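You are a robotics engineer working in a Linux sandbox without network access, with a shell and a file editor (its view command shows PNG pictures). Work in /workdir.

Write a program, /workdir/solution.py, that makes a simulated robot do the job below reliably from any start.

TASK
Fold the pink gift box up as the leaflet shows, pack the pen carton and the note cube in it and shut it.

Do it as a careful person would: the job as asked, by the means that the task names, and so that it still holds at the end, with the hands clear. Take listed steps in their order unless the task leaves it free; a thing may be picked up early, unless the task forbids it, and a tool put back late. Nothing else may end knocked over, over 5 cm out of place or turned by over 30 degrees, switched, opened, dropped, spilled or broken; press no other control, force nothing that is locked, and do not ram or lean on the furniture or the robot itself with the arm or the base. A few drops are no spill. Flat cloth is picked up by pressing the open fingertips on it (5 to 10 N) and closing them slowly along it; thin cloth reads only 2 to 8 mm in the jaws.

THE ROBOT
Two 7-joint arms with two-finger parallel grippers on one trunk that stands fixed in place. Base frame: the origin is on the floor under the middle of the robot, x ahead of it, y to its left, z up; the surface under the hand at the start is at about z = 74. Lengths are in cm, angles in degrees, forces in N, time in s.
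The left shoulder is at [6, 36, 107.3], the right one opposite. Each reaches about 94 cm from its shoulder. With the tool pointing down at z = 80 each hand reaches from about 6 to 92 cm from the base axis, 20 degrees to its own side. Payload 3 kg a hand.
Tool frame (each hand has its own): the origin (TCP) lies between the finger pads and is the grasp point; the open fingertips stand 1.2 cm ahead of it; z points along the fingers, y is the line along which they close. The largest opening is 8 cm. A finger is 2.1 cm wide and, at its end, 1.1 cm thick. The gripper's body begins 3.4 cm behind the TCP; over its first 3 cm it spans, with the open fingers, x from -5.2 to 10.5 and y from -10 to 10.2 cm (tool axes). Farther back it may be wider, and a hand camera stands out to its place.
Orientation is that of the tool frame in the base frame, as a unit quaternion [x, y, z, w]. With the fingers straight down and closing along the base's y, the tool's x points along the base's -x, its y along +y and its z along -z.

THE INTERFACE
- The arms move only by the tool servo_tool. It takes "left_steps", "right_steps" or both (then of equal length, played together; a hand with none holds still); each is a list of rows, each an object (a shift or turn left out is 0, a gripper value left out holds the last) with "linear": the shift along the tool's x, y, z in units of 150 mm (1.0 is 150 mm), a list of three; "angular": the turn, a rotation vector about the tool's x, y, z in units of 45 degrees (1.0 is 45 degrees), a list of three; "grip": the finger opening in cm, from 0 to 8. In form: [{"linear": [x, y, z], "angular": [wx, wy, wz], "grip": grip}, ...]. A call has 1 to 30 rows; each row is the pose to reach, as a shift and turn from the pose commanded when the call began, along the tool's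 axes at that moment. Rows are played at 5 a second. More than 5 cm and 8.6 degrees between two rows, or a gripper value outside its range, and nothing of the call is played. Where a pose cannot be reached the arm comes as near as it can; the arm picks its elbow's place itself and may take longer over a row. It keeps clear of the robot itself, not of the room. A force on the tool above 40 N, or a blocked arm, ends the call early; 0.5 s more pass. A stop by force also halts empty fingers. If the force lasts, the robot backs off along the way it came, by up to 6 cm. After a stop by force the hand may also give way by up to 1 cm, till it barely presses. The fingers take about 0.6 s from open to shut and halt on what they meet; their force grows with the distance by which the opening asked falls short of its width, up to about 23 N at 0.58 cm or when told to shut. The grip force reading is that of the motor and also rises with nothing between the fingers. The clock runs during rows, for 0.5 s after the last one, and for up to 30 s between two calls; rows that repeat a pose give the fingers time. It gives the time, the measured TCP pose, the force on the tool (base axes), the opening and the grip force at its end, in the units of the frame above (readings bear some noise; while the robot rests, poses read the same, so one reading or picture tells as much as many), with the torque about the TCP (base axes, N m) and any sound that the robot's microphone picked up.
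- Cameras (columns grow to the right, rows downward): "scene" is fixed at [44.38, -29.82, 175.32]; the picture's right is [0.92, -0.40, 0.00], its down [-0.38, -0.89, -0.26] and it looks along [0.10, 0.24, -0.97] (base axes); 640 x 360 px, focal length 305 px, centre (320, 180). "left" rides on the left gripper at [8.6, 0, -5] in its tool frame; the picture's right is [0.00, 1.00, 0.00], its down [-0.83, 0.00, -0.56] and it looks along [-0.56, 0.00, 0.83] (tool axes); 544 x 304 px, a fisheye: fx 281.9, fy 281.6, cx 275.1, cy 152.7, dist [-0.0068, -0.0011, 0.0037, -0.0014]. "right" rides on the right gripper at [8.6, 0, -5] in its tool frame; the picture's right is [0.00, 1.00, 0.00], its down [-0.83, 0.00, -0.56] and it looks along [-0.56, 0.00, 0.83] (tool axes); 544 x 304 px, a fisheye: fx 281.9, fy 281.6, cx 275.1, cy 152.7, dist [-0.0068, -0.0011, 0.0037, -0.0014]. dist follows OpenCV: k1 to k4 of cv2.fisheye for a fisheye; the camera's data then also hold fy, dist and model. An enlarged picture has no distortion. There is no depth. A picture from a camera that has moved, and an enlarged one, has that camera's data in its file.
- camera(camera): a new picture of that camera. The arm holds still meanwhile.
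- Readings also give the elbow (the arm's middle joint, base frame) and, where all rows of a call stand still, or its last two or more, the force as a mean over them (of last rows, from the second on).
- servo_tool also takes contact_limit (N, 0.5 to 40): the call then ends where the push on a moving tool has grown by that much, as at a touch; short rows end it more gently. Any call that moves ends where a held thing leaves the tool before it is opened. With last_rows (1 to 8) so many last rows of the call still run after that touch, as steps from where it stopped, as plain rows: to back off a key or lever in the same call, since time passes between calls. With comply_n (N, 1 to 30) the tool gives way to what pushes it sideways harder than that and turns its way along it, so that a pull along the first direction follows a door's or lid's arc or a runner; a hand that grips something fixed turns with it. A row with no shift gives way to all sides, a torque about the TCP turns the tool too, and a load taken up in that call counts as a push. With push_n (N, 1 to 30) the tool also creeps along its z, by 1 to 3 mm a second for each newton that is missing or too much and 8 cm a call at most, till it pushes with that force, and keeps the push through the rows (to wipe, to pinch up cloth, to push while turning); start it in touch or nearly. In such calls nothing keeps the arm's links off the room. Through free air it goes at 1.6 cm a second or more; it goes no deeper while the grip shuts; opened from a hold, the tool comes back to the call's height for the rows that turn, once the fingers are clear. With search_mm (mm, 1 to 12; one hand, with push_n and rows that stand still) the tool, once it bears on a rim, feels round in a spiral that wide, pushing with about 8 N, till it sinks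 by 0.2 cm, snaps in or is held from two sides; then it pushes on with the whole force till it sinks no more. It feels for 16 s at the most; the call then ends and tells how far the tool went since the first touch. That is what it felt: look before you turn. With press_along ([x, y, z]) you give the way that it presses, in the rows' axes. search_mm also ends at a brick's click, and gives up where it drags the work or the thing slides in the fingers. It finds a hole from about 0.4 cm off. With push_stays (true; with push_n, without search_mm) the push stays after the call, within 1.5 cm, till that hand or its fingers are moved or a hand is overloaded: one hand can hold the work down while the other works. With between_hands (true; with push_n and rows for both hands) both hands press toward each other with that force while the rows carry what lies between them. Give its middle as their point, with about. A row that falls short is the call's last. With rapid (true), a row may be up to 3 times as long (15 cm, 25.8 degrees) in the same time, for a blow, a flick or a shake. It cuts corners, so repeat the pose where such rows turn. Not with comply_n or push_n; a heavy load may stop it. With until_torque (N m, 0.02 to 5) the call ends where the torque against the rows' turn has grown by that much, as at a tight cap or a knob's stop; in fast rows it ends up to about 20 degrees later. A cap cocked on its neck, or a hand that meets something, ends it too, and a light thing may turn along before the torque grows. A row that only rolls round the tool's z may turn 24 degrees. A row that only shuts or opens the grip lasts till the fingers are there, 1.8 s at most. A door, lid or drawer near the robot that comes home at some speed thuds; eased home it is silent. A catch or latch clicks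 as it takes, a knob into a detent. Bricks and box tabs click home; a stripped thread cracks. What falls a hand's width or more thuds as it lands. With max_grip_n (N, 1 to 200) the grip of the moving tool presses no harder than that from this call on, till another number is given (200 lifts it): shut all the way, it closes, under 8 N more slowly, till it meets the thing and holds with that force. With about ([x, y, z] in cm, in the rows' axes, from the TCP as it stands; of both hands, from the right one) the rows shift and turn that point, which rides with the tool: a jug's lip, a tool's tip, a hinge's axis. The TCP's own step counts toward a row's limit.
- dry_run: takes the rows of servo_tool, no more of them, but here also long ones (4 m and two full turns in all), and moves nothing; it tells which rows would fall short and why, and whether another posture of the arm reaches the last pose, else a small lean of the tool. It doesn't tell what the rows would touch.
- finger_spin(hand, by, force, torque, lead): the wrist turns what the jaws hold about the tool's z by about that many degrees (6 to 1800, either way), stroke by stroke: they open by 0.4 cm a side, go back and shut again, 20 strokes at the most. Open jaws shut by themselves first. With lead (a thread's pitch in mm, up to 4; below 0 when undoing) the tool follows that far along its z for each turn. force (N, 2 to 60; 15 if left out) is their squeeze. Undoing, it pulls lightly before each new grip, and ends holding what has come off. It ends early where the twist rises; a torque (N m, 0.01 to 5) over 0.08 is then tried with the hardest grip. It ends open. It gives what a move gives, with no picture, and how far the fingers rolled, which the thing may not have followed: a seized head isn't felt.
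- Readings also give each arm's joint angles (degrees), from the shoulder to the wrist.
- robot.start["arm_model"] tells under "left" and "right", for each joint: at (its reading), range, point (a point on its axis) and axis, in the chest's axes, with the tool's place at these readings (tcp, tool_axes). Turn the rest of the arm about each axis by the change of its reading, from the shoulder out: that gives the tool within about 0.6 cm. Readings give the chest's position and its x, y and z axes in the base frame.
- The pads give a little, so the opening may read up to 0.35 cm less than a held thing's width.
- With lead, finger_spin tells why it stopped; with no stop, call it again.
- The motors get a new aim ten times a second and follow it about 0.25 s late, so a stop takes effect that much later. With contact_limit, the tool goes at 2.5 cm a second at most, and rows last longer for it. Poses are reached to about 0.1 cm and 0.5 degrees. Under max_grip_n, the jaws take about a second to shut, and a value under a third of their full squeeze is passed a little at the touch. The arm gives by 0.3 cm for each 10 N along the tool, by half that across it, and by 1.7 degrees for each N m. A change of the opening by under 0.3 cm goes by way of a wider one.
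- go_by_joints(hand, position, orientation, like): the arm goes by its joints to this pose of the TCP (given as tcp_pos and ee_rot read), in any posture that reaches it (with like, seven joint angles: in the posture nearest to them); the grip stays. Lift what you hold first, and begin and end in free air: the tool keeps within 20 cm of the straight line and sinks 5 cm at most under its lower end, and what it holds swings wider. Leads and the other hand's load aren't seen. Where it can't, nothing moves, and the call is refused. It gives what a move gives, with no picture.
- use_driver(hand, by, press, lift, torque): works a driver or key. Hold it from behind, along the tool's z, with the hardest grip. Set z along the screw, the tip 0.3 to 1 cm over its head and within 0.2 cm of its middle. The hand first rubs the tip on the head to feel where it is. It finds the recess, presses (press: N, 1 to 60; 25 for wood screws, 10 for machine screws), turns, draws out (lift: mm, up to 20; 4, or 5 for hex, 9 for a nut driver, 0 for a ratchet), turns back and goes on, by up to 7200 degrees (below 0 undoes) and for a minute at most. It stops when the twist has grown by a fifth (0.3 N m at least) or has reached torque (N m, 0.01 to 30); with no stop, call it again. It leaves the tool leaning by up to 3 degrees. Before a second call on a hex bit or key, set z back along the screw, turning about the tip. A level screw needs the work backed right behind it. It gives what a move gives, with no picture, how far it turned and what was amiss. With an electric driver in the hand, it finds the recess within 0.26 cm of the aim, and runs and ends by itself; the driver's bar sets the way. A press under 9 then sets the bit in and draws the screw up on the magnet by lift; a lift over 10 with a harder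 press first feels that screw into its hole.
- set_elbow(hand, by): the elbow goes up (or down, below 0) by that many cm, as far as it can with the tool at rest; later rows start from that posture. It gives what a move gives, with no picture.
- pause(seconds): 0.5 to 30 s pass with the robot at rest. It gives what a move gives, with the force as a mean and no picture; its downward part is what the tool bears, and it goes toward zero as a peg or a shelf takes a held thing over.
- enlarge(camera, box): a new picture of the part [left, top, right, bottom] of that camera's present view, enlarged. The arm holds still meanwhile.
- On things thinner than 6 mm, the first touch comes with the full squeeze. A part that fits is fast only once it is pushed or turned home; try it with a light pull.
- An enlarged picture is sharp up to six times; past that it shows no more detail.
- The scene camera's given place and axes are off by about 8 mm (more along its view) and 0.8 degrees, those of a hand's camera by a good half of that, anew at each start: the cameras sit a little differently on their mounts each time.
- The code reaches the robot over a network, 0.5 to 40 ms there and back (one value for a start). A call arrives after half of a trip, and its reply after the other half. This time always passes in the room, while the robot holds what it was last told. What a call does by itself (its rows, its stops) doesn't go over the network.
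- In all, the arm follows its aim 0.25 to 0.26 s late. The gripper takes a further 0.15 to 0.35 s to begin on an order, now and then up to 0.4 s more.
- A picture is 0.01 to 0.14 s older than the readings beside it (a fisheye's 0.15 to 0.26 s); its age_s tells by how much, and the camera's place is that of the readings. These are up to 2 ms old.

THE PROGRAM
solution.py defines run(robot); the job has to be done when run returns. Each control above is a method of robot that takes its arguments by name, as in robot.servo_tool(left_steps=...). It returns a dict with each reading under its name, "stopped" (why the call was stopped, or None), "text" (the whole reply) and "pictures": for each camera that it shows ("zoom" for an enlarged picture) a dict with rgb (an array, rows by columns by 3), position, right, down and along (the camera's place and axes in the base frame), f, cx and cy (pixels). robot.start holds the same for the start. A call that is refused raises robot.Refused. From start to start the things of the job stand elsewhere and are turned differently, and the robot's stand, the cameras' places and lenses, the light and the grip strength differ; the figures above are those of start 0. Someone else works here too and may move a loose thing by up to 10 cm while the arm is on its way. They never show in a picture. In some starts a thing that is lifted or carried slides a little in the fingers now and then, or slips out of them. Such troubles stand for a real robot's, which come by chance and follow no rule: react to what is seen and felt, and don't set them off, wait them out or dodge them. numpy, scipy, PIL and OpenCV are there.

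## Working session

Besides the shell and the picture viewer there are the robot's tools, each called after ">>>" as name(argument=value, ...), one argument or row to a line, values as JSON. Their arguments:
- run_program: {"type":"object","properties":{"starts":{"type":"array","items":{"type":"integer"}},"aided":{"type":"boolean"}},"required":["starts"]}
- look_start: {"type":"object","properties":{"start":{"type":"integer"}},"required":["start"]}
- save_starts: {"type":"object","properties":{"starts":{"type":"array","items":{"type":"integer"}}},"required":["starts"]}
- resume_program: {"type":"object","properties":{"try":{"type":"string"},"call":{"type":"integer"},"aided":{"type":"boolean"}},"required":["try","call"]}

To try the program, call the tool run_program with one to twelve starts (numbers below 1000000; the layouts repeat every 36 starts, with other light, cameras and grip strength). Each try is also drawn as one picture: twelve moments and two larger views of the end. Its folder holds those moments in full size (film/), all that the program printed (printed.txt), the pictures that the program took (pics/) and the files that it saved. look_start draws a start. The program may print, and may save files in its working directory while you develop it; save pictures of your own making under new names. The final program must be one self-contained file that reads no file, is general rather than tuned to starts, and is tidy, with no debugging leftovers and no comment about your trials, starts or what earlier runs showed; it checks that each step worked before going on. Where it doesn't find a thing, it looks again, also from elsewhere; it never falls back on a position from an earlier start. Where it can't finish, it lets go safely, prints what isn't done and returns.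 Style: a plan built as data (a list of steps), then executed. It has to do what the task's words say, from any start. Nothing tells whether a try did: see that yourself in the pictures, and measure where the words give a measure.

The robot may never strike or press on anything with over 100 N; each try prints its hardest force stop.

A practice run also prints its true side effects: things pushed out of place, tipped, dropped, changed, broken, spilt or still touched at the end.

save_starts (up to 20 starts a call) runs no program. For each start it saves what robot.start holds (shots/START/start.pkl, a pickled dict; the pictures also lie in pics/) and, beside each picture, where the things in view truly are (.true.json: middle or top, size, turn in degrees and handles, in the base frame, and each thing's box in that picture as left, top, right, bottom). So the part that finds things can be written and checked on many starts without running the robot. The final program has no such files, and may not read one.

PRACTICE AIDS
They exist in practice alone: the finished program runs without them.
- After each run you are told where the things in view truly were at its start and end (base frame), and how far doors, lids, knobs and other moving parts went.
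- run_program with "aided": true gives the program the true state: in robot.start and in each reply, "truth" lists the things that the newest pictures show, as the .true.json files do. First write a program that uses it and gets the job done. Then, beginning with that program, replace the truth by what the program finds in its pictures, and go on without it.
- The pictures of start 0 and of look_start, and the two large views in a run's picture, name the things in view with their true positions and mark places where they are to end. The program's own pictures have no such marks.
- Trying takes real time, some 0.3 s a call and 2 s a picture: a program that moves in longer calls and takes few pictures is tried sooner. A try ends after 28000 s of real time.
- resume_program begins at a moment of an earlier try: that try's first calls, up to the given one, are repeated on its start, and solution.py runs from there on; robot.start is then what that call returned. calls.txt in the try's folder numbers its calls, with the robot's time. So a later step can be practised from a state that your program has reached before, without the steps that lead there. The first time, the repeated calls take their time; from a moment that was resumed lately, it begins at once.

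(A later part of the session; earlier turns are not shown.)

```bash
cd /workdir; ls runs | tail -20; cat src/e_fold.py
```

```text
099_start82
099_start83
099_start84
100_start72
100_start73
100_start74
100_start75
100_start78
100_start80
100_start85
100_start86
100_start87
101_start23
101_start78
101_start86
101_start88
101_start89
101_start90
101_start91
101_start92


# ---------------------------------------------------------------- helpers for folding

def stand_by(job, *sides):
    """Bring hands that are clear of the box to their waiting places beside it."""
    job.arms.settle({side: [job.at(side * 27, -5, 24, FACING, 8)] for side in sides})
    for side in sides:
        job.arms.ease(side)


def measure(job, sides, doubts=(), otherwise=()):
    """Update the box's place, and the creases in doubt, from these hands' pictures. Tells whether it had stayed put.

    otherwise lists crease angles that the box may have in place of the expected ones.
    """
    before, views = job.box, [job.look(side) for side in sides]

    def best_fit(*places):
        fits = [fit_box(place, {**job.folds, **folds}, dict(doubts), views)
                for place in places for folds in ({}, *otherwise)]
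        return max(fits, key=lambda fit: fit[2])

    fit = best_fit(before)
    if fit[2] < 0.55 and not job.anchor:
        fit = best_fit(before, search_box(before, job.folds, views + [job.look("scene")]))
    require(fit[2] > 0.3, "the box is not where and as it should be")
    job.box, job.folds, _ = fit
    return job.box.same_as(before)


def confirm(job, side, expected, doubts, least, complaint, otherwise=()):
    """Check that creases are bent by at least these angles. Before giving up, look again from higher up."""
    for rise in (0, 4, 4):
        if rise:
            job.arms.stage(side, job.arms.shifted(side, (0, 0, rise)))
        job.folds.update(expected)
        with suppress(Failed):
            measure(job, [side], doubts, otherwise)
            if all(job.folds[name] / angle >= 1 for name, angle in least.items()):
                return
    raise Failed(complaint)


def press(job, side, u, v, turn, opening):
    """Pin the card to the table with both fingertips."""
    arms = job.arms
    touching = CARD + corner_drop(turn, opening)
    arms.stage(side, job.at(u, v, 4, turn, opening), job.at(u, v, touching + 1))
    depth = 0.65
    for _ in range(6):
        with suppress(Blocked):
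            arms.move(side, job.at(u, v, touching - depth), STILL, speed=0.4)
        lacking = 16.5 - arms.force(side)[2]
        if abs(lacking) < 4.5:
            return
        depth = min(1.4, depth + 0.022 * lacking)
    raise Failed("the fingertips found nothing to press on")


class Anchor:
    """A hand that holds the box by its front wall, with the fingertips this far from the middle and from the crease."""

    def __init__(self, job, side, u, lean, out=2.4):
        self.job, self.side, self.u, self.lean, self.out = job, side, u, lean, out
        self.frame = job.box

    def way(self, angle, tilt=0.0, lift=0.0, out=None, grip=None):
        """The hand on the wall at this angle, with the floor tilted up about its back crease."""
        (c, s), (wall_c, wall_s), out = cos_sin(tilt), cos_sin(tilt + angle), out or self.out
        return self.job.at(self.side * self.u, HALF_DEPTH * (1 - 2 * c) - out * wall_c,
                           CARD / 2 + lift + 2 * HALF_DEPTH * s + out * wall_s,
                           along_wall(self.side, tilt + angle, self.lean), grip, self.frame)

    def take(self, angle):
        """Straddle the wall and grip it, after a last look with the other hand from close by."""
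        arms = self.job.arms
        for _ in range(4):
            self.frame = self.job.box
            arms.stage(self.side, self.way(angle, out=7.8, grip=4))
            if not measure(self.job, [-self.side]):
                continue
            self.frame = self.job.box
            arms.move(self.side, self.way(angle), speed=1.5, contact_limit=15)
            arms.grip(self.side, 0)
            if self.holds():
                self.job.anchor = self
                return
            self.let_go(angle)
        raise Failed("the front wall cannot be gripped")

    def holds(self):
        return 0.12 < self.job.arms.gap(self.side) < 0.5

    def bend(self, start, end, lift=-0.3):
        """Turn the wall about its crease; a lift below zero presses the box on the table."""
        self.job.arms.move(self.side, *(self.way(angle, lift=lift) for angle in sweep(start, end, 6)), STILL)

    def carry(self, angle, place):
        self.job.arms.move(self.side, self.way(angle, lift=0.1))
        self.job.box = self.frame = place
        self.job.arms.move(self.side, self.way(angle, lift=0.1), STILL, speed=1.2)

    def set_down(self, path):
        """Follow a path that ends with the floor on the table. A wall that has crept in the fingers is gripped anew."""
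        arms = self.job.arms
        if not arms.move(self.side, *path, STILL, contact_limit=18):
            arms.grip(self.side, 1.5)
            arms.stage(self.side, path[-1])
            arms.grip(self.side, 0)

    def let_go(self, angle, opening=4):
        self.job.arms.move(self.side, self.way(angle))
        self.job.arms.grip(self.side, opening)
        self.job.arms.move(self.side, self.way(angle, out=8), speed=2)
        self.job.anchor = None


# ---------------------------------------------------------------- front and back wall

PINNING_FLAP = along_wall(RIGHT, 90, 12)


def under_front_wall(job, angle, pitch):
    """Fingertips that push the front wall from outside while it stands at this angle.

    They draw back a little as the wall rises, so that its edge slides down them and cannot wedge.
    """
    (c, s), (pitch_c, pitch_s) = cos_sin(angle), cos_sin(pitch)
    along, outward, depth = np.array([-c, s]), np.array([-s, -c]), np.interp(angle, (0, 35, 50), (1.75, 1.15, 1.3))
    edge = (-HALF_DEPTH, CARD / 2) + WALL * along + CARD / 2 * outward
    inward = np.array([pitch_c, -pitch_s]) if angle < pitch else -along
    tip = edge + depth * inward - 1.05 * np.array([pitch_s, pitch_c])
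    return job.at(0, *tip, from_front(pitch))


def swing_front_wall_up(job, side, pitch):
    arms, below = job.arms, under_front_wall(job, 0, pitch)
    below = below._replace(tip=below.tip - (0, 0, 0.8))
    arms.stage(side, below._replace(tip=below.tip - 4 * below.turn.apply([0, 0, 1])), below, speed=2)
    rising = [under_front_wall(job, angle, np.interp(angle, (0, 30, 100), (pitch, 45, 35)))
              for angle in sweep(0, 100, 5)]
    if arms.move(side, *rising[:9], speed=0.3, contact_limit=13):
        arms.move(side, *rising[9:], STILL, STILL, *rising[:9:-2], speed=2)
    arms.move(side, job.at(0, -13, 4, from_front(48)), speed=2)


def lift_front_wall(job):
    """Pin the floor and lift the overhanging front wall. Near the robot's body the lifting hand has to be steeper."""
    arms, side = job.arms, LEFT if job.box.y > 9 else RIGHT
    pitch = np.interp(job.box.x, (35.5, 37.3, 40.5), (62, 57, 45))
    pinning = upright(0, 1) * about("y", -20)
    arms.settle({-side: [job.at(-side * 26, 10, 14, upright(-side, 0), 6)],
                 side: [job.at(side * 9, 3, 14, upright(0, 1), 3), job.at(0, -7, 11),
                        job.at(0, -14, 4, from_front(pitch))]})
    arms.move(-side, job.at(-side * 12, 10, 12, upright(0, 1)), job.at(0, 2, 6, pinning))
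    with suppress(Blocked):
        press(job, -side, 0, 0.5, pinning, 6)
        if measure(job, [side]):
            swing_front_wall_up(job, side, pitch)
    arms.move(-side, arms.shifted(-side, (0, 0, 1.5)), job.at(-side * 12, 5, 10, upright(0, 1)),
              job.at(-side * 25, 6, 18, upright(-side, 0), 8))
    arms.settle({side: [arms.shifted(side, (-1, 0, 6)), job.at(side * 3, -6, 14, upright(0, 1)),
                        job.at(side * 10, 3, 16), job.at(side * 20, 4, 18, upright(side, 0), 8)], -side: []})


def break_front_crease(job):
    """Lift the front wall till it stays up far enough to be gripped."""
    for _ in range(3):
        lift_front_wall(job)
        job.folds["front"] = 48
        measure(job, SIDES, {"front": 10}, [{"front": 5}, {"front": 25}])
        if job.folds["front"] > 37:
            return
        slide_to_edge(job)
    raise Failed("the front wall does not come up")


def carry_blank_in(job):
    """Take the raised front wall and carry the blank onto the table."""
    arms, anchor = job.arms, Anchor(job, RIGHT, 7.5, 11)
    angle = max(job.folds["front"], np.interp(job.box.x, (36, 39), (58, 50)))
    arms.ease(RIGHT)
    arms.swing(RIGHT, job.at(2, 45, 19, along_wall(RIGHT, 52, anchor.lean), frame=ROOM), WRIST_OVER)
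    arms.move(RIGHT, job.at(8, -9, 12, along_wall(RIGHT, angle, anchor.lean), 4))
    anchor.take(angle)
    anchor.bend(angle, 62, lift=0.1)
    anchor.carry(62, job.flat_place)
    job.folds["front"] = 62


def break_back_crease(job):
    """Pin the back wall and swing the floor up by the front wall, so that the lid no longer lies flat."""
    arms, anchor = job.arms, job.anchor
    pinning = about("y", -16) * upright(0, 1) * about("y", -15)
    arms.move(LEFT, job.at(-14, 8, 11, upright(-1, 1), 0), job.at(-8, 9, 6, pinning))
    press(job, LEFT, -8, 9, pinning, 0)

    def swing(start, end):
        return [anchor.way(62 - 0.18 * tilt, tilt, lift=0.15) for tilt in sweep(start, end, 5)]

    with suppress(OutOfReach):
        arms.move(RIGHT, *swing(0, 60), *[STILL] * 3)
    arms.move(RIGHT, *swing(50, 25))
    arms.move(LEFT, arms.shifted(LEFT, (0, 0, 2)), speed=1)
    arms.move(LEFT, job.at(-10, 8, 16, upright(-1, 1), 8), job.at(-18, 0, 20, upright(-1, 0)))
    anchor.set_down(swing(25, 0))
    arms.stage(RIGHT)
    confirm(job, LEFT, {"back": 21}, {"back": 8}, {"back": 13}, "the back wall has not come up")


def on_front_edge(job, angle, above=0.0):
    """Shut fingertips that push the front wall's upper edge from outside while it stands at this angle."""
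    c, s = cos_sin(angle)
    return job.at(-7.5, -HALF_DEPTH - WALL * c - 0.45, WALL * s - 0.15 * c + above, upright(-1, 0), 0)


def set_front_wall(job):
    """Press the front wall far over and hold it, so that it springs back to about upright."""
    arms, anchor = job.arms, job.anchor
    anchor.bend(62, 120, lift=0.15)
    job.folds["front"] = 120
    measure(job, [LEFT])
    arms.stage(LEFT, on_front_edge(job, 120, 5), on_front_edge(job, 120, 1))
    arms.move(LEFT, on_front_edge(job, 120), STILL, speed=0.4)
    anchor.let_go(120, opening=2.5)
    arms.move(RIGHT, job.at(18.5, 0, 10, PINNING_FLAP, 7), speed=2)
    arms.move(LEFT, *(on_front_edge(job, angle) for angle in sweep(120, 143, 4)), STILL)
    press(job, RIGHT, 18.5, 1, PINNING_FLAP, 7)
    arms.wait(14)
    arms.move(LEFT, *(on_front_edge(job, angle) for angle in sweep(143, 84, 6)), on_front_edge(job, 84, 5))
    job.folds["front"] = 82


def behind_flap(job, angle, gap=0.0):
    """Fingertips behind the far edge of the blank while back wall and lid stand at this angle."""
    c, s = cos_sin(angle)
    length = np.interp(angle, (80, 100), (21.85, 20.25))
    height = 20.25 * s + np.interp(angle, (45, 55), (-1.05, 0.15))
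    way = job.at(-3, HALF_DEPTH + length * c + 1.2 + gap, height, FACING, 0)
    return way._replace(turn=reaching(LEFT, way.tip) * way.turn)


def push_back_wall_over(job):
    """Push lid and back wall far over and hold them, while the other hand pins the blank."""
    arms, resting = job.arms, job.folds["back"] - 3
    start = behind_flap(job, resting, gap=1.2)
    arms.move(LEFT, job.at(-10, 10, max(18, start.tip[2] - TABLE + 6), upright(-1, -1)),
              start._replace(tip=start.tip + (0, 0, 9)))
    arms.stage(LEFT, start)
    arms.move(LEFT, *(behind_flap(job, angle) for angle in (*sweep(resting, 130, 5), *sweep(133, 148, 3))))
    arms.wait(12)
    arms.move(LEFT, *(behind_flap(job, angle) for angle in sweep(145, 70, 5)), job.at(-3, 17, 25), job.at(-27, 14, 25))
    arms.move(RIGHT, arms.shifted(RIGHT, (0, 0, 3)), job.at(24, -4, 16, upright(1, 0)))
    stand_by(job, LEFT, RIGHT)


def set_back_wall(job):
    """Bend the back wall over till it is seen to stay nearly upright."""
    for _ in range(3):
        push_back_wall_over(job)
        job.folds.update(back=76, lid=0)
        measure(job, SIDES, {"front": 8, "back": 8, "lid": 5}, [{"back": angle} for angle in (20, 40, 58)])
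        require(job.folds["front"] > 62, "the front wall does not stand")
        job.folds["front"] = 82
        if job.folds["back"] > 66:
            return
        job.arms.move(RIGHT, job.at(24, -3, 20, upright(1, 0), 7))
        job.arms.swing(RIGHT, job.at(20, 0, 16, PINNING_FLAP), ELBOW_OUT)
        press(job, RIGHT, 18.5, 1, PINNING_FLAP, 7)
    raise Failed("the back wall does not stand")


def hold_box(job, side, u, lean, out):
    """Take the front wall with this hand, stand it upright and bring the box square to its working place."""
    anchor = Anchor(job, side, u, lean, out)
    angle = job.folds["front"]
    job.arms.move(side, job.at(side * 22, -8, 20, upright(side, 0), 4))
    job.arms.swing(side, job.at(side * u, -9, 13, along_wall(side, angle, lean)), ELBOW_OUT)
    anchor.take(angle)
    anchor.bend(angle, 88, lift=0.1)
    anchor.carry(88, job.work_place)
    anchor.bend(88, 88)
    job.folds["front"] = 88
    measure(job, [-side], {"back": 4})


def release_box(job):
    """Let go of the front wall and look at the box."""
    anchor, side = job.anchor, job.anchor.side
    anchor.let_go(88)
    job.arms.move(side, job.at(side * anchor.u, -13, 14, upright(side, 0)), job.at(side * 22, -12, 20))
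    measure_afresh(job)


def measure_afresh(job):
    """With both hands back at their waiting places, see where the box now is."""
    stand_by(job, LEFT, RIGHT)
    measure(job, SIDES, {"back": 3, "lid": 8})


# ---------------------------------------------------------------- the sides

def at_ear(job, side, end, angle, wall, opening):
    """One finger outside an ear that stands at this angle. end is -1 for the front ear, 1 for the back ear."""
    (wall_c, wall_s), (c, s) = cos_sin(wall), cos_sin(angle)
    along, inward = np.array([0, end * wall_c, wall_s]), np.array([0, -end * wall_s, wall_c])
    out = np.array([side, 0, 0])
    root = (side * 9.49, end * HALF_DEPTH, CARD / 2) + 1.7 * along
    u, v, z = root + (3.7 * c + 0.15 * s) * out + (3.7 * s - 0.15 * c) * inward
    return job.at(u + side * 0.6, v - end * opening / 2, max(1.7, z - 0.7), from_side(side, 35), opening)


def fold_ears(job, side):
    """Turn the front ear and the back ear in, first one by one and then both together."""
    arms, back = job.arms, job.folds["back"]

    def outside(way, out, up=0.0):
        return way._replace(tip=job.box.point(job.box.local(way.tip) + (side * out, 0, up)))

    start = at_ear(job, side, -1, -25, 88, 3)
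    arms.move(side, job.at(side * 27, -7, 18, from_side(side, 60), 3), outside(start, 6, 8))
    arms.stage(side, outside(start, 4))
    arms.move(side, start, *(at_ear(job, side, -1, angle, 88, 3) for angle in sweep(-20, 70, 10)), *[STILL] * 4)
    start = at_ear(job, side, 1, -25, back, 7)
    arms.move(side, job.at(side * 17, -1, 2), job.at(side * 17, 1, 2, grip=7), outside(start, 4), start, speed=3)
    turning = [at_ear(job, side, 1, angle, back, np.interp(angle, (0, 50), (7, 2))) for angle in sweep(-20, 80, 10)]
    arms.move(side, *turning, *[STILL] * 3)
    arms.move(side, job.at(side * 16.5, 1, 2), job.at(side * 16.5, 0.2, 2, grip=8), *[STILL] * 3, speed=3)
    deepest = 8.7 if back < 82 else 9.6
    between = [job.at(side * u, 0.2, 1.8, grip=np.interp(u, (10.3, 13), (5.4, 8))) for u in sweep(14, deepest, 0.7)]
    arms.move(side, *between, STILL)
    arms.wait(4)
    arms.move(side, job.at(side * 16, 0, 2.5, grip=4.4), job.at(side * 25, -3.6, 4, from_side(side, 45), 0), speed=2)
    job.folds.update({("front ear", side): 60, ("back ear", side): 55})


def press_ears_home(job, side):
    """Bend both ears much further, for a side whose walls can no longer give way to the rising side wall."""
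    arms, turn = job.arms, from_front(75) * about("z", 180)
    arms.move(side, job.at(side * 28, -3, 12, from_side(side, 70)), job.at(side * 26, -2, 12, turn))
    for v, z, deepest, leaving in ((-2.6, 2.4, 9.8, (15, 2.6)), (1.9, 3.0, 7.0, (7.4, 7))):
        arms.stage(side, job.at(side * 15, v, z))
        arms.move(side, job.at(side * 11, v, z), speed=2)
        with suppress(OutOfReach):
            arms.move(side, job.at(side * deepest, v, z), speed=0.4, contact_limit=7)
        arms.wait(4)
        arms.move(side, job.at(side * leaving[0], v, leaving[1]), speed=1)
    arms.move(side, job.at(side * 26, -2, 12), job.at(side * 28, -3, 12, from_side(side, 70)),
              job.at(side * 25, -3.6, 4, from_side(side, 45)))
    job.folds.update({("front ear", side): 75, ("back ear", side): 75})


def under_side_wall(job, side, angle):
    """Fingertips that push the end of the side flap from outside while it stands at this angle."""
    (c, s), half = cos_sin(angle), np.sqrt(0.5)
    along = np.array([c, s])
    edge = (HALF_WIDTH, CARD / 2) + 11.6 * along + CARD / 2 * np.array([s, -c])
    u, z = edge - 1.5 * (np.array([half, half]) if angle < 45 else along) + 1.05 * np.array([half, -half])
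    return job.at(side * u, -3.3, max(z, 1.1), from_side(side, 45))


def raise_side(job, side, wall):
    """Tip the box to get a finger under the side flap, set the box down and swing the flap up.

    wall is the angle at which the front wall is held meanwhile.
    """
    arms, anchor = job.arms, job.anchor
    anchor.bend(88, wall, lift=0)
    tipping = [anchor.way(wall - min(4, 85 - wall) * tilt / 20, tilt) for tilt in sweep(0, 20, 5)]
    arms.move(-side, *tipping)
    arms.stage(side, job.at(side * 24.5, -3.5, 4), job.at(side * 24, -3.5, 1.1), speed=2)
    arms.move(side, job.at(side * 21.1, -3.5, 1.1), speed=1)
    anchor.set_down(tipping[::-1])
    arms.move(-side, anchor.way(wall, lift=-0.25), STILL)
    arms.move(side, *(under_side_wall(job, side, angle) for angle in sweep(16, 88, 4)), *[STILL] * 3,
              *(under_side_wall(job, side, angle) for angle in sweep(80, 40, 10)), job.at(side * 24, -3, 9))
    outer = "outer", side
    confirm(job, side, {outer: 37}, {outer: 8}, {outer: 25}, "the side wall has not come up", [{outer: 0}, {outer: 18}])


def over_side(job, side, pad, z, opening=4.6):
    """Jaws across the side wall, with the inner finger's pad at this distance from the middle."""
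    return job.at(side * (pad + opening / 2), -1, z, FACING, opening)


def fold_inner_wall(job, side, wall):
    """Bring the side flap upright with the inner finger and bend its upper half over into the box."""
    arms = job.arms
    rising = [over_side(job, side, HALF_WIDTH + 1.25 + 11.5 * c, 11.5 * s - 1.15)
              for c, s in map(cos_sin, sweep(25, 85, 5))]
    bending = [over_side(job, side, *spot) for spot in ((10.85, 10.3), (9.3, 10), (7.9, 9.1), (7, 7.8), (6.7, 6.8))]
    arms.move(side, job.at(side * 28, -2, 12, from_side(side, 75), 4.6))
    arms.stage(side, job.at(side * 27, -1, 11, FACING))
    arms.move(side, *rising)
    job.anchor.bend(wall, 88)
    arms.move(side, *bending, speed=0.6)


def steady_lid(job, side):
    """Let go of the front wall and push lid and back wall upright, so that the back ear lies low."""
    arms = job.arms
    job.anchor.let_go(88)
    turn = upright(side, 0) * about("y", -10)
    arms.move(side, job.at(side * 14, -8, 14, turn, 0), job.at(side * 14, -4, 26), job.at(side * 10, 18, 26))
    arms.stage(side, job.at(side * 6.5, 18, 18))
    arms.move(side, job.at(side * 6.5, 12, 19.5), job.at(side * 6.5, 6.6, 20), STILL, speed=1)


LOCKING_GRIPS = ((0, 5), (0, 3), (0, 8), (0, 4))


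def lock_side(job, side):
    """Push the inner wall down and pinch the double wall low, till its tabs click into the floor."""
    arms = job.arms
    down = [over_side(job, side, *spot) for spot in ((6.4, 5.6), (6.3, 4.8), (6.3, 4), (6.4, 2.6))]
    require(arms.move(side, *down, speed=0.4, contact_limit=15), "the inner wall does not go down")
    arms.move(side, *(over_side(job, side, 10.5 - opening, 2.6, opening) for opening in (4, 3.5, 3, 3, 3)))
    clicks = arms.clicks
    for opening, squeeze in LOCKING_GRIPS:
        arms.move(side, over_side(job, side, 7.4, 1.5, 3), speed=0.4)
        arms.move(side, *[job.at(side * 9.3, -1, 1.5, grip=0)] * 10, max_grip_n=FULL_GRIP)
        arms.move(side, *[Way(grip=opening)] * (8 if opening else 3), job.at(side * 9.4, -1, 0.95), STILL, speed=0.15, max_grip_n=squeeze)
        arms.move(side, *[Way(grip=3)] * 5, max_grip_n=FULL_GRIP)
        if arms.clicks > clicks:
            break
    require(arms.clicks > clicks, "the tabs do not click home")
    arms.move(side, job.at(side * 9.4, -1, 8), job.at(side * 24, -5, 14), speed=2)
    stand_by(job, side)
    job.folds.update({(name, side): angle for name, angle in
                      (("front ear", 89), ("back ear", 89), ("outer", 90), ("rim", 80), ("inner", 100))})
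    job.folds.update(front=87, back=87, lid=4)
    measure(job, [side], {"back": 3})


def leave_lid(job, side):
    """Draw the hand that steadied the lid back, up and aside."""
    job.arms.move(side, job.at(side * 6.5, 11, 20), job.at(side * 6.5, 11, 26), job.at(side * 27, 4, 26), speed=3)
```

```bash
cd /workdir; cat src/d_job.py; cat dev/exp3.py; cat dev/s.sh
```

```text
# ---------------------------------------------------------------- what is known of the scene

ROOM = Place(0.0, 0.0, SQUARE)
GRASP_DEPTH, HOVER = 0.95, 12
HAND_OUTLINES = [dense([(-x0, -y, 0), (x1, -y, 0), (x1, y, 0), (-x0, y, 0)], 3)
                 for x0, x1, y in ((2.5, 2.5, 10.3), (5.5, 11, 2), (5, 5, 5))]


class Job:
    """The robot, and all that has been seen of the table, the box and the things to pack."""

    def __init__(self, robot):
        self.robot, self.arms = robot, Arms(robot)
        self.mounts = {LEFT: np.zeros(6), RIGHT: np.zeros(6), "scene": np.zeros(6)}
        self.box, self.folds, self.anchor = None, {}, None
        self.items = {}
        self.table = self.furniture = self.front = None
        self.edge_place = self.flat_place = self.work_place = None

    def at(self, u, v, z, turn=None, grip=None, frame=None):
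        """A Way given in the box frame."""
        frame = frame or self.box
        return Way(frame.point((u, v, z)), turn and about("z", frame.yaw) * turn, grip)

    def look(self, camera):
        name = NAME.get(camera, camera)
        return View(self.robot.camera(camera=name)["pictures"][name], self.mounts[camera])

    def look_with_both(self):
        return [self.look(side) for side in SIDES]

    def overview(self, x, y, height, spread, outward):
        """Pictures from both hands, held high on either side of a spot."""
        turns = {side: upright(side, 0) if outward else FACING for side in SIDES}
        self.arms.settle({side: [self.at(side * spread - y, x, height, turns[side], 8, ROOM)] for side in SIDES})
        return self.look_with_both()

    def locate_blank(self, views):
        """Update the flat box's place, searching the whole table if it is not where it was."""
        place, _, share = fit_box(self.box, {}, {}, views)
        if share < 0.6:
            _, place = search_blank(views + [self.look("scene")])
            place, _, share = fit_box(place, {}, {}, views)
        require(share > 0.5, "the flat box is not in sight")
        self.box = place


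def first_gap(line, coordinates):
    """The coordinate at which a line of map cells first leaves the table."""
    return coordinates[np.argmin(np.append(line[:-1], False))]


def map_table(job, views, close_views):
    """Find the table's front edge and what stands round the free part, and choose the places to work at."""
    blank = footprint(box_faces(job.box, {}, OVERHEAD)) > 0
    x, y, _ = job.box.point((0, 4, 0))
    row, column = np.searchsorted(MAP_X, x), np.searchsorted(MAP_Y, y)
    job.table, near = table_top(views, blank), table_top(close_views, blank)
    free = job.table & open_air([view for view in views if view.mount is not job.mounts["scene"]], 3)
    front = np.median([first_gap(near[row::-1, c], MAP_X[row::-1]) for c in range(column - 50, column + 50)])
    front += CELL / 2
    rows = np.flatnonzero((MAP_X > front + 8) & (MAP_X < front + 28))
    left = np.median([first_gap(job.table[r, column:], MAP_Y[column:]) for r in rows])
    right = np.median([first_gap(free[r, column::-1], MAP_Y[column::-1]) for r in rows])
    middle = min(max(0.0, right + 47.5), left - 36)
    columns = np.flatnonzero(abs(MAP_Y - middle) < 14)
    back = np.percentile([first_gap(job.table[row:, c], MAP_X[row:]) for c in columns], 30)
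    unknown = ~job.table & (MAP[..., 0] > front + 6) & (MAP[..., 1] < left - 4)
    job.furniture = ndimage.binary_opening(unknown, np.ones((5, 5))) | (MAP[..., 1] < right - 3.5)
    job.front, job.edge_place = front, Place(np.clip(38.5, front + 8.4, front + 9.6), middle, SQUARE)
    job.flat_place = Place(max(front + 6, min(47.0, back - 36)), middle, SQUARE)
    job.work_place = Place(max(front + 7.5, min(55.0, back - 29)), middle, SQUARE)


def survey(job):
    """Find the blank, the two things and the free part of the table, and calibrate the hand cameras."""
    views = [View(job.robot.start["pictures"][NAME.get(camera, camera)], mount) for camera, mount in job.mounts.items()]
    for x, y in ((38, 0), (50, 12), (50, -12)):
        first = job.overview(x, y, 36, 24, outward=False)
        views += first + [job.look("scene")]
        score, job.box = search_blank(views)
        if score > 0.6:
            break
    require(score > 0.6, "the flat box is not in sight")
    x, y, _ = job.box.point((0, 4, 0))
    second = job.overview(min(x, 62), np.clip(y, -10, 15), 28, 23, outward=True)
    third = job.overview(min(x - 2, 62), np.clip(y, -10, 15), 16, 16, outward=False)
    views += second + third
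    job.box = search_blank(second)[1]
    job.box, share = calibrate(job.box, first + second + third, job.mounts)
    require(share > 0.6, "the flat box does not match its pattern")

    map_table(job, views, second)
    for item in ITEMS:
        job.items[item] = find_item(job, item, views)


# ---------------------------------------------------------------- the pen carton and the note cube

def find_item(job, item, views):
    """Search these pictures for the item; failing that, look again from other places."""
    for x, y in ((None, None), (45, -item.hand * 12), (62, -item.hand * 12), (50, item.hand * 8)):
        if x is not None:
            views = job.overview(x, y, 36, 24, outward=False) + [job.look("scene")]
        score, place = search_item(item, views, job.table)
        if score > 0.5:
            return place
    raise Failed(f"the {item.name} is not in sight")


def grasp_turn(job, item, place, roll, lean):
    """Of the ways to straddle the item, the one clear of furniture and shoulder that is nearest to the given roll."""
    furniture = ndimage.binary_dilation(job.furniture, iterations=4)

    def cost(heading):
        own = tilt_and_roll(item.hand, upright(*cos_sin(heading)))[2]
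        hand = Place(place.x, place.y, heading)
        body = footprint([hand.point(outline) for outline in HAND_OUTLINES])
        wrist = hand.point(((HAND_LENGTH + HOVER) * cos_sin(lean)[1], 0, 0))[:2]
        cramped = max(0.0, 31 - np.linalg.norm(wrist - SHOULDER[item.hand]))
        strain = 4 * max(0, -65 - own) + 1000 * (not -100 < own < 200)
        return abs(own - roll) + strain + 3 * (furniture & (body > 0)).sum() + 80 * cramped

    heading = min(place.yaw + np.arange(0, 360, item.period), key=cost)
    return upright(*cos_sin(heading)) * about("y", -lean)


def needed_lean(job, item, place, roll):
    """How far the hand must lean about its closing line to reach the item."""
    turn = grasp_turn(job, item, place, roll, 0)
    out = np.array([place.x, place.y]) - SHOULDER[item.hand]
    share = -turn.apply([1, 0, 0])[:2] @ out / np.linalg.norm(out)
    lacking = max(0.0, np.linalg.norm(out) - EASY_REACH) / HAND_LENGTH
    return np.sign(share) * np.degrees(np.arcsin(min(0.55, lacking / max(abs(share), 0.3))))


def holding(job, item):
    """Do the jaws stand as wide as the item?"""
    return abs(job.arms.gap(item.hand) - item.size[1] + 0.1) < 0.45


def hover_over(job, item, roll, lean):
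    """Bring the open hand over the item, following it if it has been moved."""
    arms, side = job.arms, item.hand
    for _ in range(5):
        place = job.items[item]
        tilt = max(lean, needed_lean(job, item, place, roll), key=abs)
        turn = grasp_turn(job, item, place, roll, tilt)
        above = Way(place.point((0, 0, 1)) - HOVER * turn.apply([0, 0, 1]), turn, 8)
        arms.stage(side, Way(np.append(above.tip[:2], max(above.tip[2], arms.aim[side].tip[2])), turn, 8), above)
        arms.keep_wrist_bent(side)
        view = job.look(side)
        score, seen = search_item(item, [view], job.table)
        seen, share = fit_item(item, seen, [view])
        if score < 0.5 or share < 0.4:
            job.items[item] = find_item(job, item, [view, job.look("scene")])
            continue
        job.items[item] = seen
        if seen.distance(place) < 2.5 and abs(wrapped(seen.yaw - place.yaw, item.period)) < 15:
            return about("z", wrapped(seen.yaw - place.yaw, item.period)) * turn, tilt
    raise Failed(f"the {item.name} cannot be made out")


def pick_up(job, item, roll, lean=0.0, off_middle=0.0):
    """Grasp the item, this far from its middle on the camera's side, and lift it a little. Gives the hand's lean."""
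    arms, side = job.arms, item.hand
    for _ in range(4):
        turn, tilt = hover_over(job, item, roll, lean)
        spot = job.items[item].point((0, 0, 0)) + off_middle * turn.apply([1, 0, 0]) * (1, 1, 0)
        grasp = Way(spot + (0, 0, item.size[2] - GRASP_DEPTH))
        if arms.move(side, Way(spot + (0, 0, 4.5), turn), grasp, speed=1.5, contact_limit=8):
            arms.grip(side, 0)
            if holding(job, item) and arms.move(side, Way(spot + (0, 0, 4.5)), speed=2) and holding(job, item):
                return tilt
        arms.grip(side, 8)
        arms.move(side, arms.shifted(side, (0, 0, 10)))
    raise Failed(f"the {item.name} cannot be picked up")


def free_spot(job, item, taken):
    """Where the item can wait, off the taken cells: where it lies, or else the nearest such place."""
    now, work = job.items[item], job.work_place
    room = ndimage.distance_transform_edt(~job.furniture) * CELL
    handy = (room > 7.5) & (item.hand * (work.y - MAP[..., 1]) > 22)
    reach = np.linalg.norm(MAP - SHOULDER[item.hand], axis=-1)
    handy &= (reach > 42) & (reach < EASY_REACH)
    outline = block_faces(item.size)[0]
    cell = np.searchsorted(MAP_X, now.x), np.searchsorted(MAP_Y, now.y)
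    if handy[cell] and room[cell] > 11 and not (taken & (footprint([now.point(outline)]) > 0)).any():
        return now
    barred = ndimage.binary_dilation(taken, iterations=2) | ~ndimage.binary_erosion(job.table, iterations=2)
    spots = []
    for yaw in (0, 90):
        shape = footprint([Place(0, 0, yaw).point(outline)], (-8, -8), (33, 33))
        free = handy & (cv2.dilate(barred.astype(np.uint8), shape) == 0)
        spots += [(np.hypot(x - now.x, y - now.y) + 0.15 * x + 8 * max(0, 12 - own), Place(x, y, yaw))
                  for (x, y), own in zip(MAP[free], room[free])]
    require(spots, f"there is no room for the {item.name}")
    return min(spots)[1]


def taken_cells(job):
    """The cells that the blank and the low-reaching hands will pass over."""
    route = blank_route(job)
    faces = [face for place in route[:-4:3] + route[-4:] for face in box_faces(place, {}, OVERHEAD)]
    aside, behind = abs(MAP[..., 1] - job.work_place.y), MAP[..., 0] - job.work_place.x
    lanes = (aside < 35.5) & (behind < 12) | (aside < 25) & (behind < 16)
    return ndimage.binary_dilation(footprint(faces) > 0, iterations=7) | lanes


def set_aside(job, item):
    """Move the item out of the way of the folding, unless it already is."""
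    arms, side = job.arms, item.hand
    for _ in range(6):
        spot = free_spot(job, item, taken_cells(job))
        if spot is job.items[item]:
            return
        lean = pick_up(job, item, 20)
        turn = grasp_turn(job, item, spot, tilt_and_roll(side, arms.aim[side].turn)[2], lean)
        if arms.move(side, Way(spot.point((0, 0, 4)), turn), speed=3) and holding(job, item):
            arms.move(side, Way(spot.point((0, 0, item.size[2] - GRASP_DEPTH + 0.05))), speed=1, contact_limit=6)
        arms.grip(side, 8)
        arms.stage(side, arms.shifted(side, (0, 0, 14)))
        view = job.look(side)
        job.items[item] = fit_item(item, find_item(job, item, [view]), [view])[0]
        if job.items[item].distance(spot) < 1.2:
            return
    raise Failed(f"the {item.name} cannot be set aside")


# ---------------------------------------------------------------- bringing the blank to the table's edge

BLANK_MIDDLE = (0, 5, 0)
FINGER, SKIM = 1.3, 0.13
PUSH_POINTS = [((-17.8, 5.55), (0, -1)), ((18.5, -5.45), (0, 1)), ((8.2, 24.8), (-1, 0)),
               ((-14.87, -8.6), (1, 0)), ((11.3, -11.1), (0, 1)), ((13.25, 18.5), (-1, 0))]
PIVOTS = [(u, v, 0) for u in (-7, -3.5, 0, 3.5, 7) for v in (-3, 0.5, 4, 8.5, 14)]
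Turn = namedtuple("Turn", "side pivot finger push places")


def turned(place, pivot, angle):
    yaw = place.yaw + angle
    return Place(*(place.point(pivot) - Place(0, 0, yaw).point(pivot))[:2], yaw)


def plan_turn(job, box):
    """The best stroke for turning the blank toward square: one hand is the pivot, the other pushes an edge round.

    A fingertip that grazes the table jams when it moves away from its shoulder, so the stroke ends before it would.
    PUSH_POINTS holds points of the outline with the way to push there, for a turn to the left.
    """
    needed = wrapped(SQUARE - box.yaw)
    side = LEFT if needed > 0 else RIGHT
    goal, turns = job.edge_place.point(BLANK_MIDDLE), []
    leeway = max(2.0, abs(box.point(BLANK_MIDDLE)[1] - goal[1]))
    for (point, push), pivot in product(PUSH_POINTS, PIVOTS):
        point, push = (np.array([-side * u, v, 0]) for u, v in (point, push))
        finger, pin, places = point - FINGER * push, box.point(pivot), []
        if -side * np.cross(point - pivot, push)[2] < 14 or pin[0] < job.front + 3:
            continue
        for angle in sweep(0, needed, 2):
            place = turned(box, pivot, angle)
            arm, out = place.point(finger) - pin, place.point(finger)[:2] - SHOULDER[side]
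            away = side * (arm[1] * out[0] - arm[0] * out[1]) / np.linalg.norm(arm) / np.linalg.norm(out)
            if away > -0.15 or np.linalg.norm(out) > EASY_REACH + 4 or -side * arm[1] < 17:
                break
            places.append(place)
            off = place.point(BLANK_MIDDLE) - goal
            astray = 12 * max(0, 1.5 - off[0]) + 8 * max(0, off[0] - 9, abs(off[1]) - leeway)
            cost = astray + np.linalg.norm(off) - abs(angle)
            if abs(angle) >= min(10, abs(needed)):
                turns.append((cost - 15 * (angle == needed), Turn(side, pivot, finger, push, places[:])))
    require(turns, "the flat box cannot be turned from where it lies")
    return min(turns, key=lambda entry: entry[0])[1]


def askew(box):
    return abs(wrapped(box.yaw - SQUARE)) > 7


def pull_goal(job, box):
    """Where a pull can take the square blank: to the edge, and toward the middle as far as the fingertips slide."""
    slant = 2 * max(0.0, box.x - job.edge_place.x)
    return job.edge_place._replace(y=box.y + np.clip(job.edge_place.y - box.y, -slant, slant))


def blank_route(job):
    """The places that the blank will pass on its way to the edge and from there to the working place."""
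    places = [job.box]
    while askew(places[-1]):
        places += plan_turn(job, places[-1]).places
    return places + [pull_goal(job, places[-1]), job.flat_place, job.work_place]


def fingertip(side, point, height):
    """Shut fingers whose lowest corner is at this height over a point of the table."""
    turn = reaching(side, point) * about("z", SQUARE) * upright(side, 0)
    return Way(np.array([*point[:2], TABLE + height + corner_drop(turn)]), turn, 0)


def set_fingertips_down(job, points):
    """Lower both hands till they hover at these points, unless a last look shows that the blank has been moved."""
    arms, before = job.arms, job.box
    arms.settle({side: [fingertip(side, points[side], 12)] for side in SIDES})
    for side in SIDES:
        arms.ease(side)
    job.locate_blank(job.look_with_both())
    if not job.box.same_as(before):
        return False
    arms.settle({side: [fingertip(side, points[side], 1.2)] for side in SIDES})
    arms.settle({side: [fingertip(side, points[side], 0.55)] for side in SIDES}, 0.3)
    return True


def skim(job, paths):
    """Lead fingertips through these points, clear of the table but below the card's top, trimming their height."""
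    arms, count = job.arms, len(next(iter(paths.values())))
    cuts = [0, 1, 2, *range(4, count, 4), count]
    for first, last in zip(cuts, cuts[1:]):
        ways = {side: [fingertip(side, point, SKIM) for point in path[first:last]] for side, path in paths.items()}
        if not arms.together(ways, 0.45, contact_limit=15):
            return
        for side in paths:
            high = arms.pose(side).tip[2] - arms.aim[side].tip[2]
            if high > 0.08 and arms.force(side)[2] > 3:
                return
            arms.aim[side].tip[2] += 0.8 * high


def line(start, end, step=0.8):
    return np.linspace(start, end, max(3, len(sweep(0, np.linalg.norm(np.subtract(end, start)), step))))


def turn_blank(job):
    """Pin the blank with one fingertip and push it round that point with the other."""
    side, pivot, finger, push, places = plan_turn(job, job.box)
    start, pin = job.box.point(finger - 1.4 * push), job.box.point(pivot)
    if set_fingertips_down(job, {side: start, -side: pin}):
        job.arms.move(-side, fingertip(-side, pin, CARD - 0.2), speed=0.2)
        job.box = places[-1]
        skim(job, {side: [*line(start, places[0].point(finger)), *(place.point(finger) for place in places[1:])]})


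def pull_blank(job):
    """Draw the blank forward with a fingertip behind each side flap, which also squares it."""
    goal = pull_goal(job, job.box)
    x = max(job.box.point((side * 17.5, 8.2, 0))[0] for side in SIDES)
    y = job.box.point((0, x - job.box.x, 0))[1]
    starts = {side: (x, y - side * 17.5) for side in SIDES}
    if set_fingertips_down(job, starts):
        job.box = goal
        paths = [line(starts[side], goal.point((side * 17.5, 6.65, 0))[:2]) for side in SIDES]
        count = max(map(len, paths))
        skim(job, {side: np.linspace(path[0], path[-1], count) for side, path in zip(SIDES, paths)})


def push_blank_back(job):
    """Push on the front wall's edge, from beyond the table, when too much of the blank hangs over."""
    arms, goal = job.arms, job.box._replace(x=job.edge_place.x)
    arms.stage(RIGHT, job.at(14, -10, 13, upright(0.5, 1), 6), job.at(0, -13, 4, upright(0, 1)))
    arms.move(RIGHT, job.at(0, -13, -0.5), job.at(0, -12.45, -0.5, frame=goal), STILL, speed=0.6)
    arms.move(RIGHT, job.at(0, -13, 1, frame=goal), job.at(0, -13, 10, frame=goal), job.at(14, -8, 13, upright(0.5, 1)))
    job.box = goal


def slide_to_edge(job):
    """Turn the blank square and slide it till its front wall hangs over the table's edge."""
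    arms = job.arms
    for _ in range(14):
        if askew(job.box):
            stroke = turn_blank
        elif job.box.x > min(job.edge_place.x + 0.8, job.front + 10):
            stroke = pull_blank
        elif job.box.x < min(job.edge_place.x - 0.6, max(job.front + 6, 37)):
            stroke = push_blank_back
        else:
            return
        with suppress(Blocked):
            stroke(job)
        arms.settle({side: [arms.shifted(side, (0, 0, max(0, TABLE + 12 - arms.aim[side].tip[2]))),
                            fingertip(side, job.box.point(BLANK_MIDDLE) - (0, side * 19, 0), 14)] for side in SIDES})
        job.locate_blank(job.look_with_both())
    raise Failed("the flat box cannot be slid to the table's edge")
LOCKING_GRIPS=((1.35,200),(1.25,200),(1.15,200),(1.05,200),(0.95,200),(0,3),(0,5))
def run(robot): dev(robot,peek=False)
#!/bin/bash
# s.sh N: short summary of the last N tries: warnings, bad fits, state at some steps, failure context
cd /workdir; for d in $(ls -d runs/* | tail -${1:-1}); do echo "$d"; python3 - $d <<'P'
import sys,re
L=open(sys.argv[1]+'/log.txt').read().split('\n'); step=''
fail=[i for i,l in enumerate(L) if l.startswith('FAILED')]
lo=max([i for i,l in enumerate(L) if l.startswith('== ')]) if fail else 10**9
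for i,l in enumerate(L):
    if i>=lo: print(l[:330 if l[:1] in '!F' else 170]); continue
    if l.startswith('== '):
        step=l.split()[1]
        if step in('0','4','END'): print(l[:200])
        if step=='29': print('  ',re.findall(r'(?:llw|rlw|tf|\bl)=-?\d+',l))
    elif 'places' in l: print(l)
    elif l.startswith('!') and 'click' not in l: print(step,l[:300])
    elif 'err' in l and 'search' not in l:
        e=[float(x) for x in re.search(r'err \[([^\]]*)',l).group(1).split()]; sh=float(re.search(r'share ([\d.]+)',l).group(1))
        if (max(abs(e[0]),abs(e[1]))>.45 or abs(e[2])>1.6 or sh<.5) and step not in('31',) and "'outer'" not in l: print(step,l[:130])
    elif l.startswith('  #'):
        F=[abs(float(x)) for m in re.findall(r'F\[([^\]]*)',l) for x in m.split()]
        if F and max(F)>27: print(step,l[:170])
    elif 'packed False' in l or 'pen_in_fingers None' in l: print(step,l)
P
done
```

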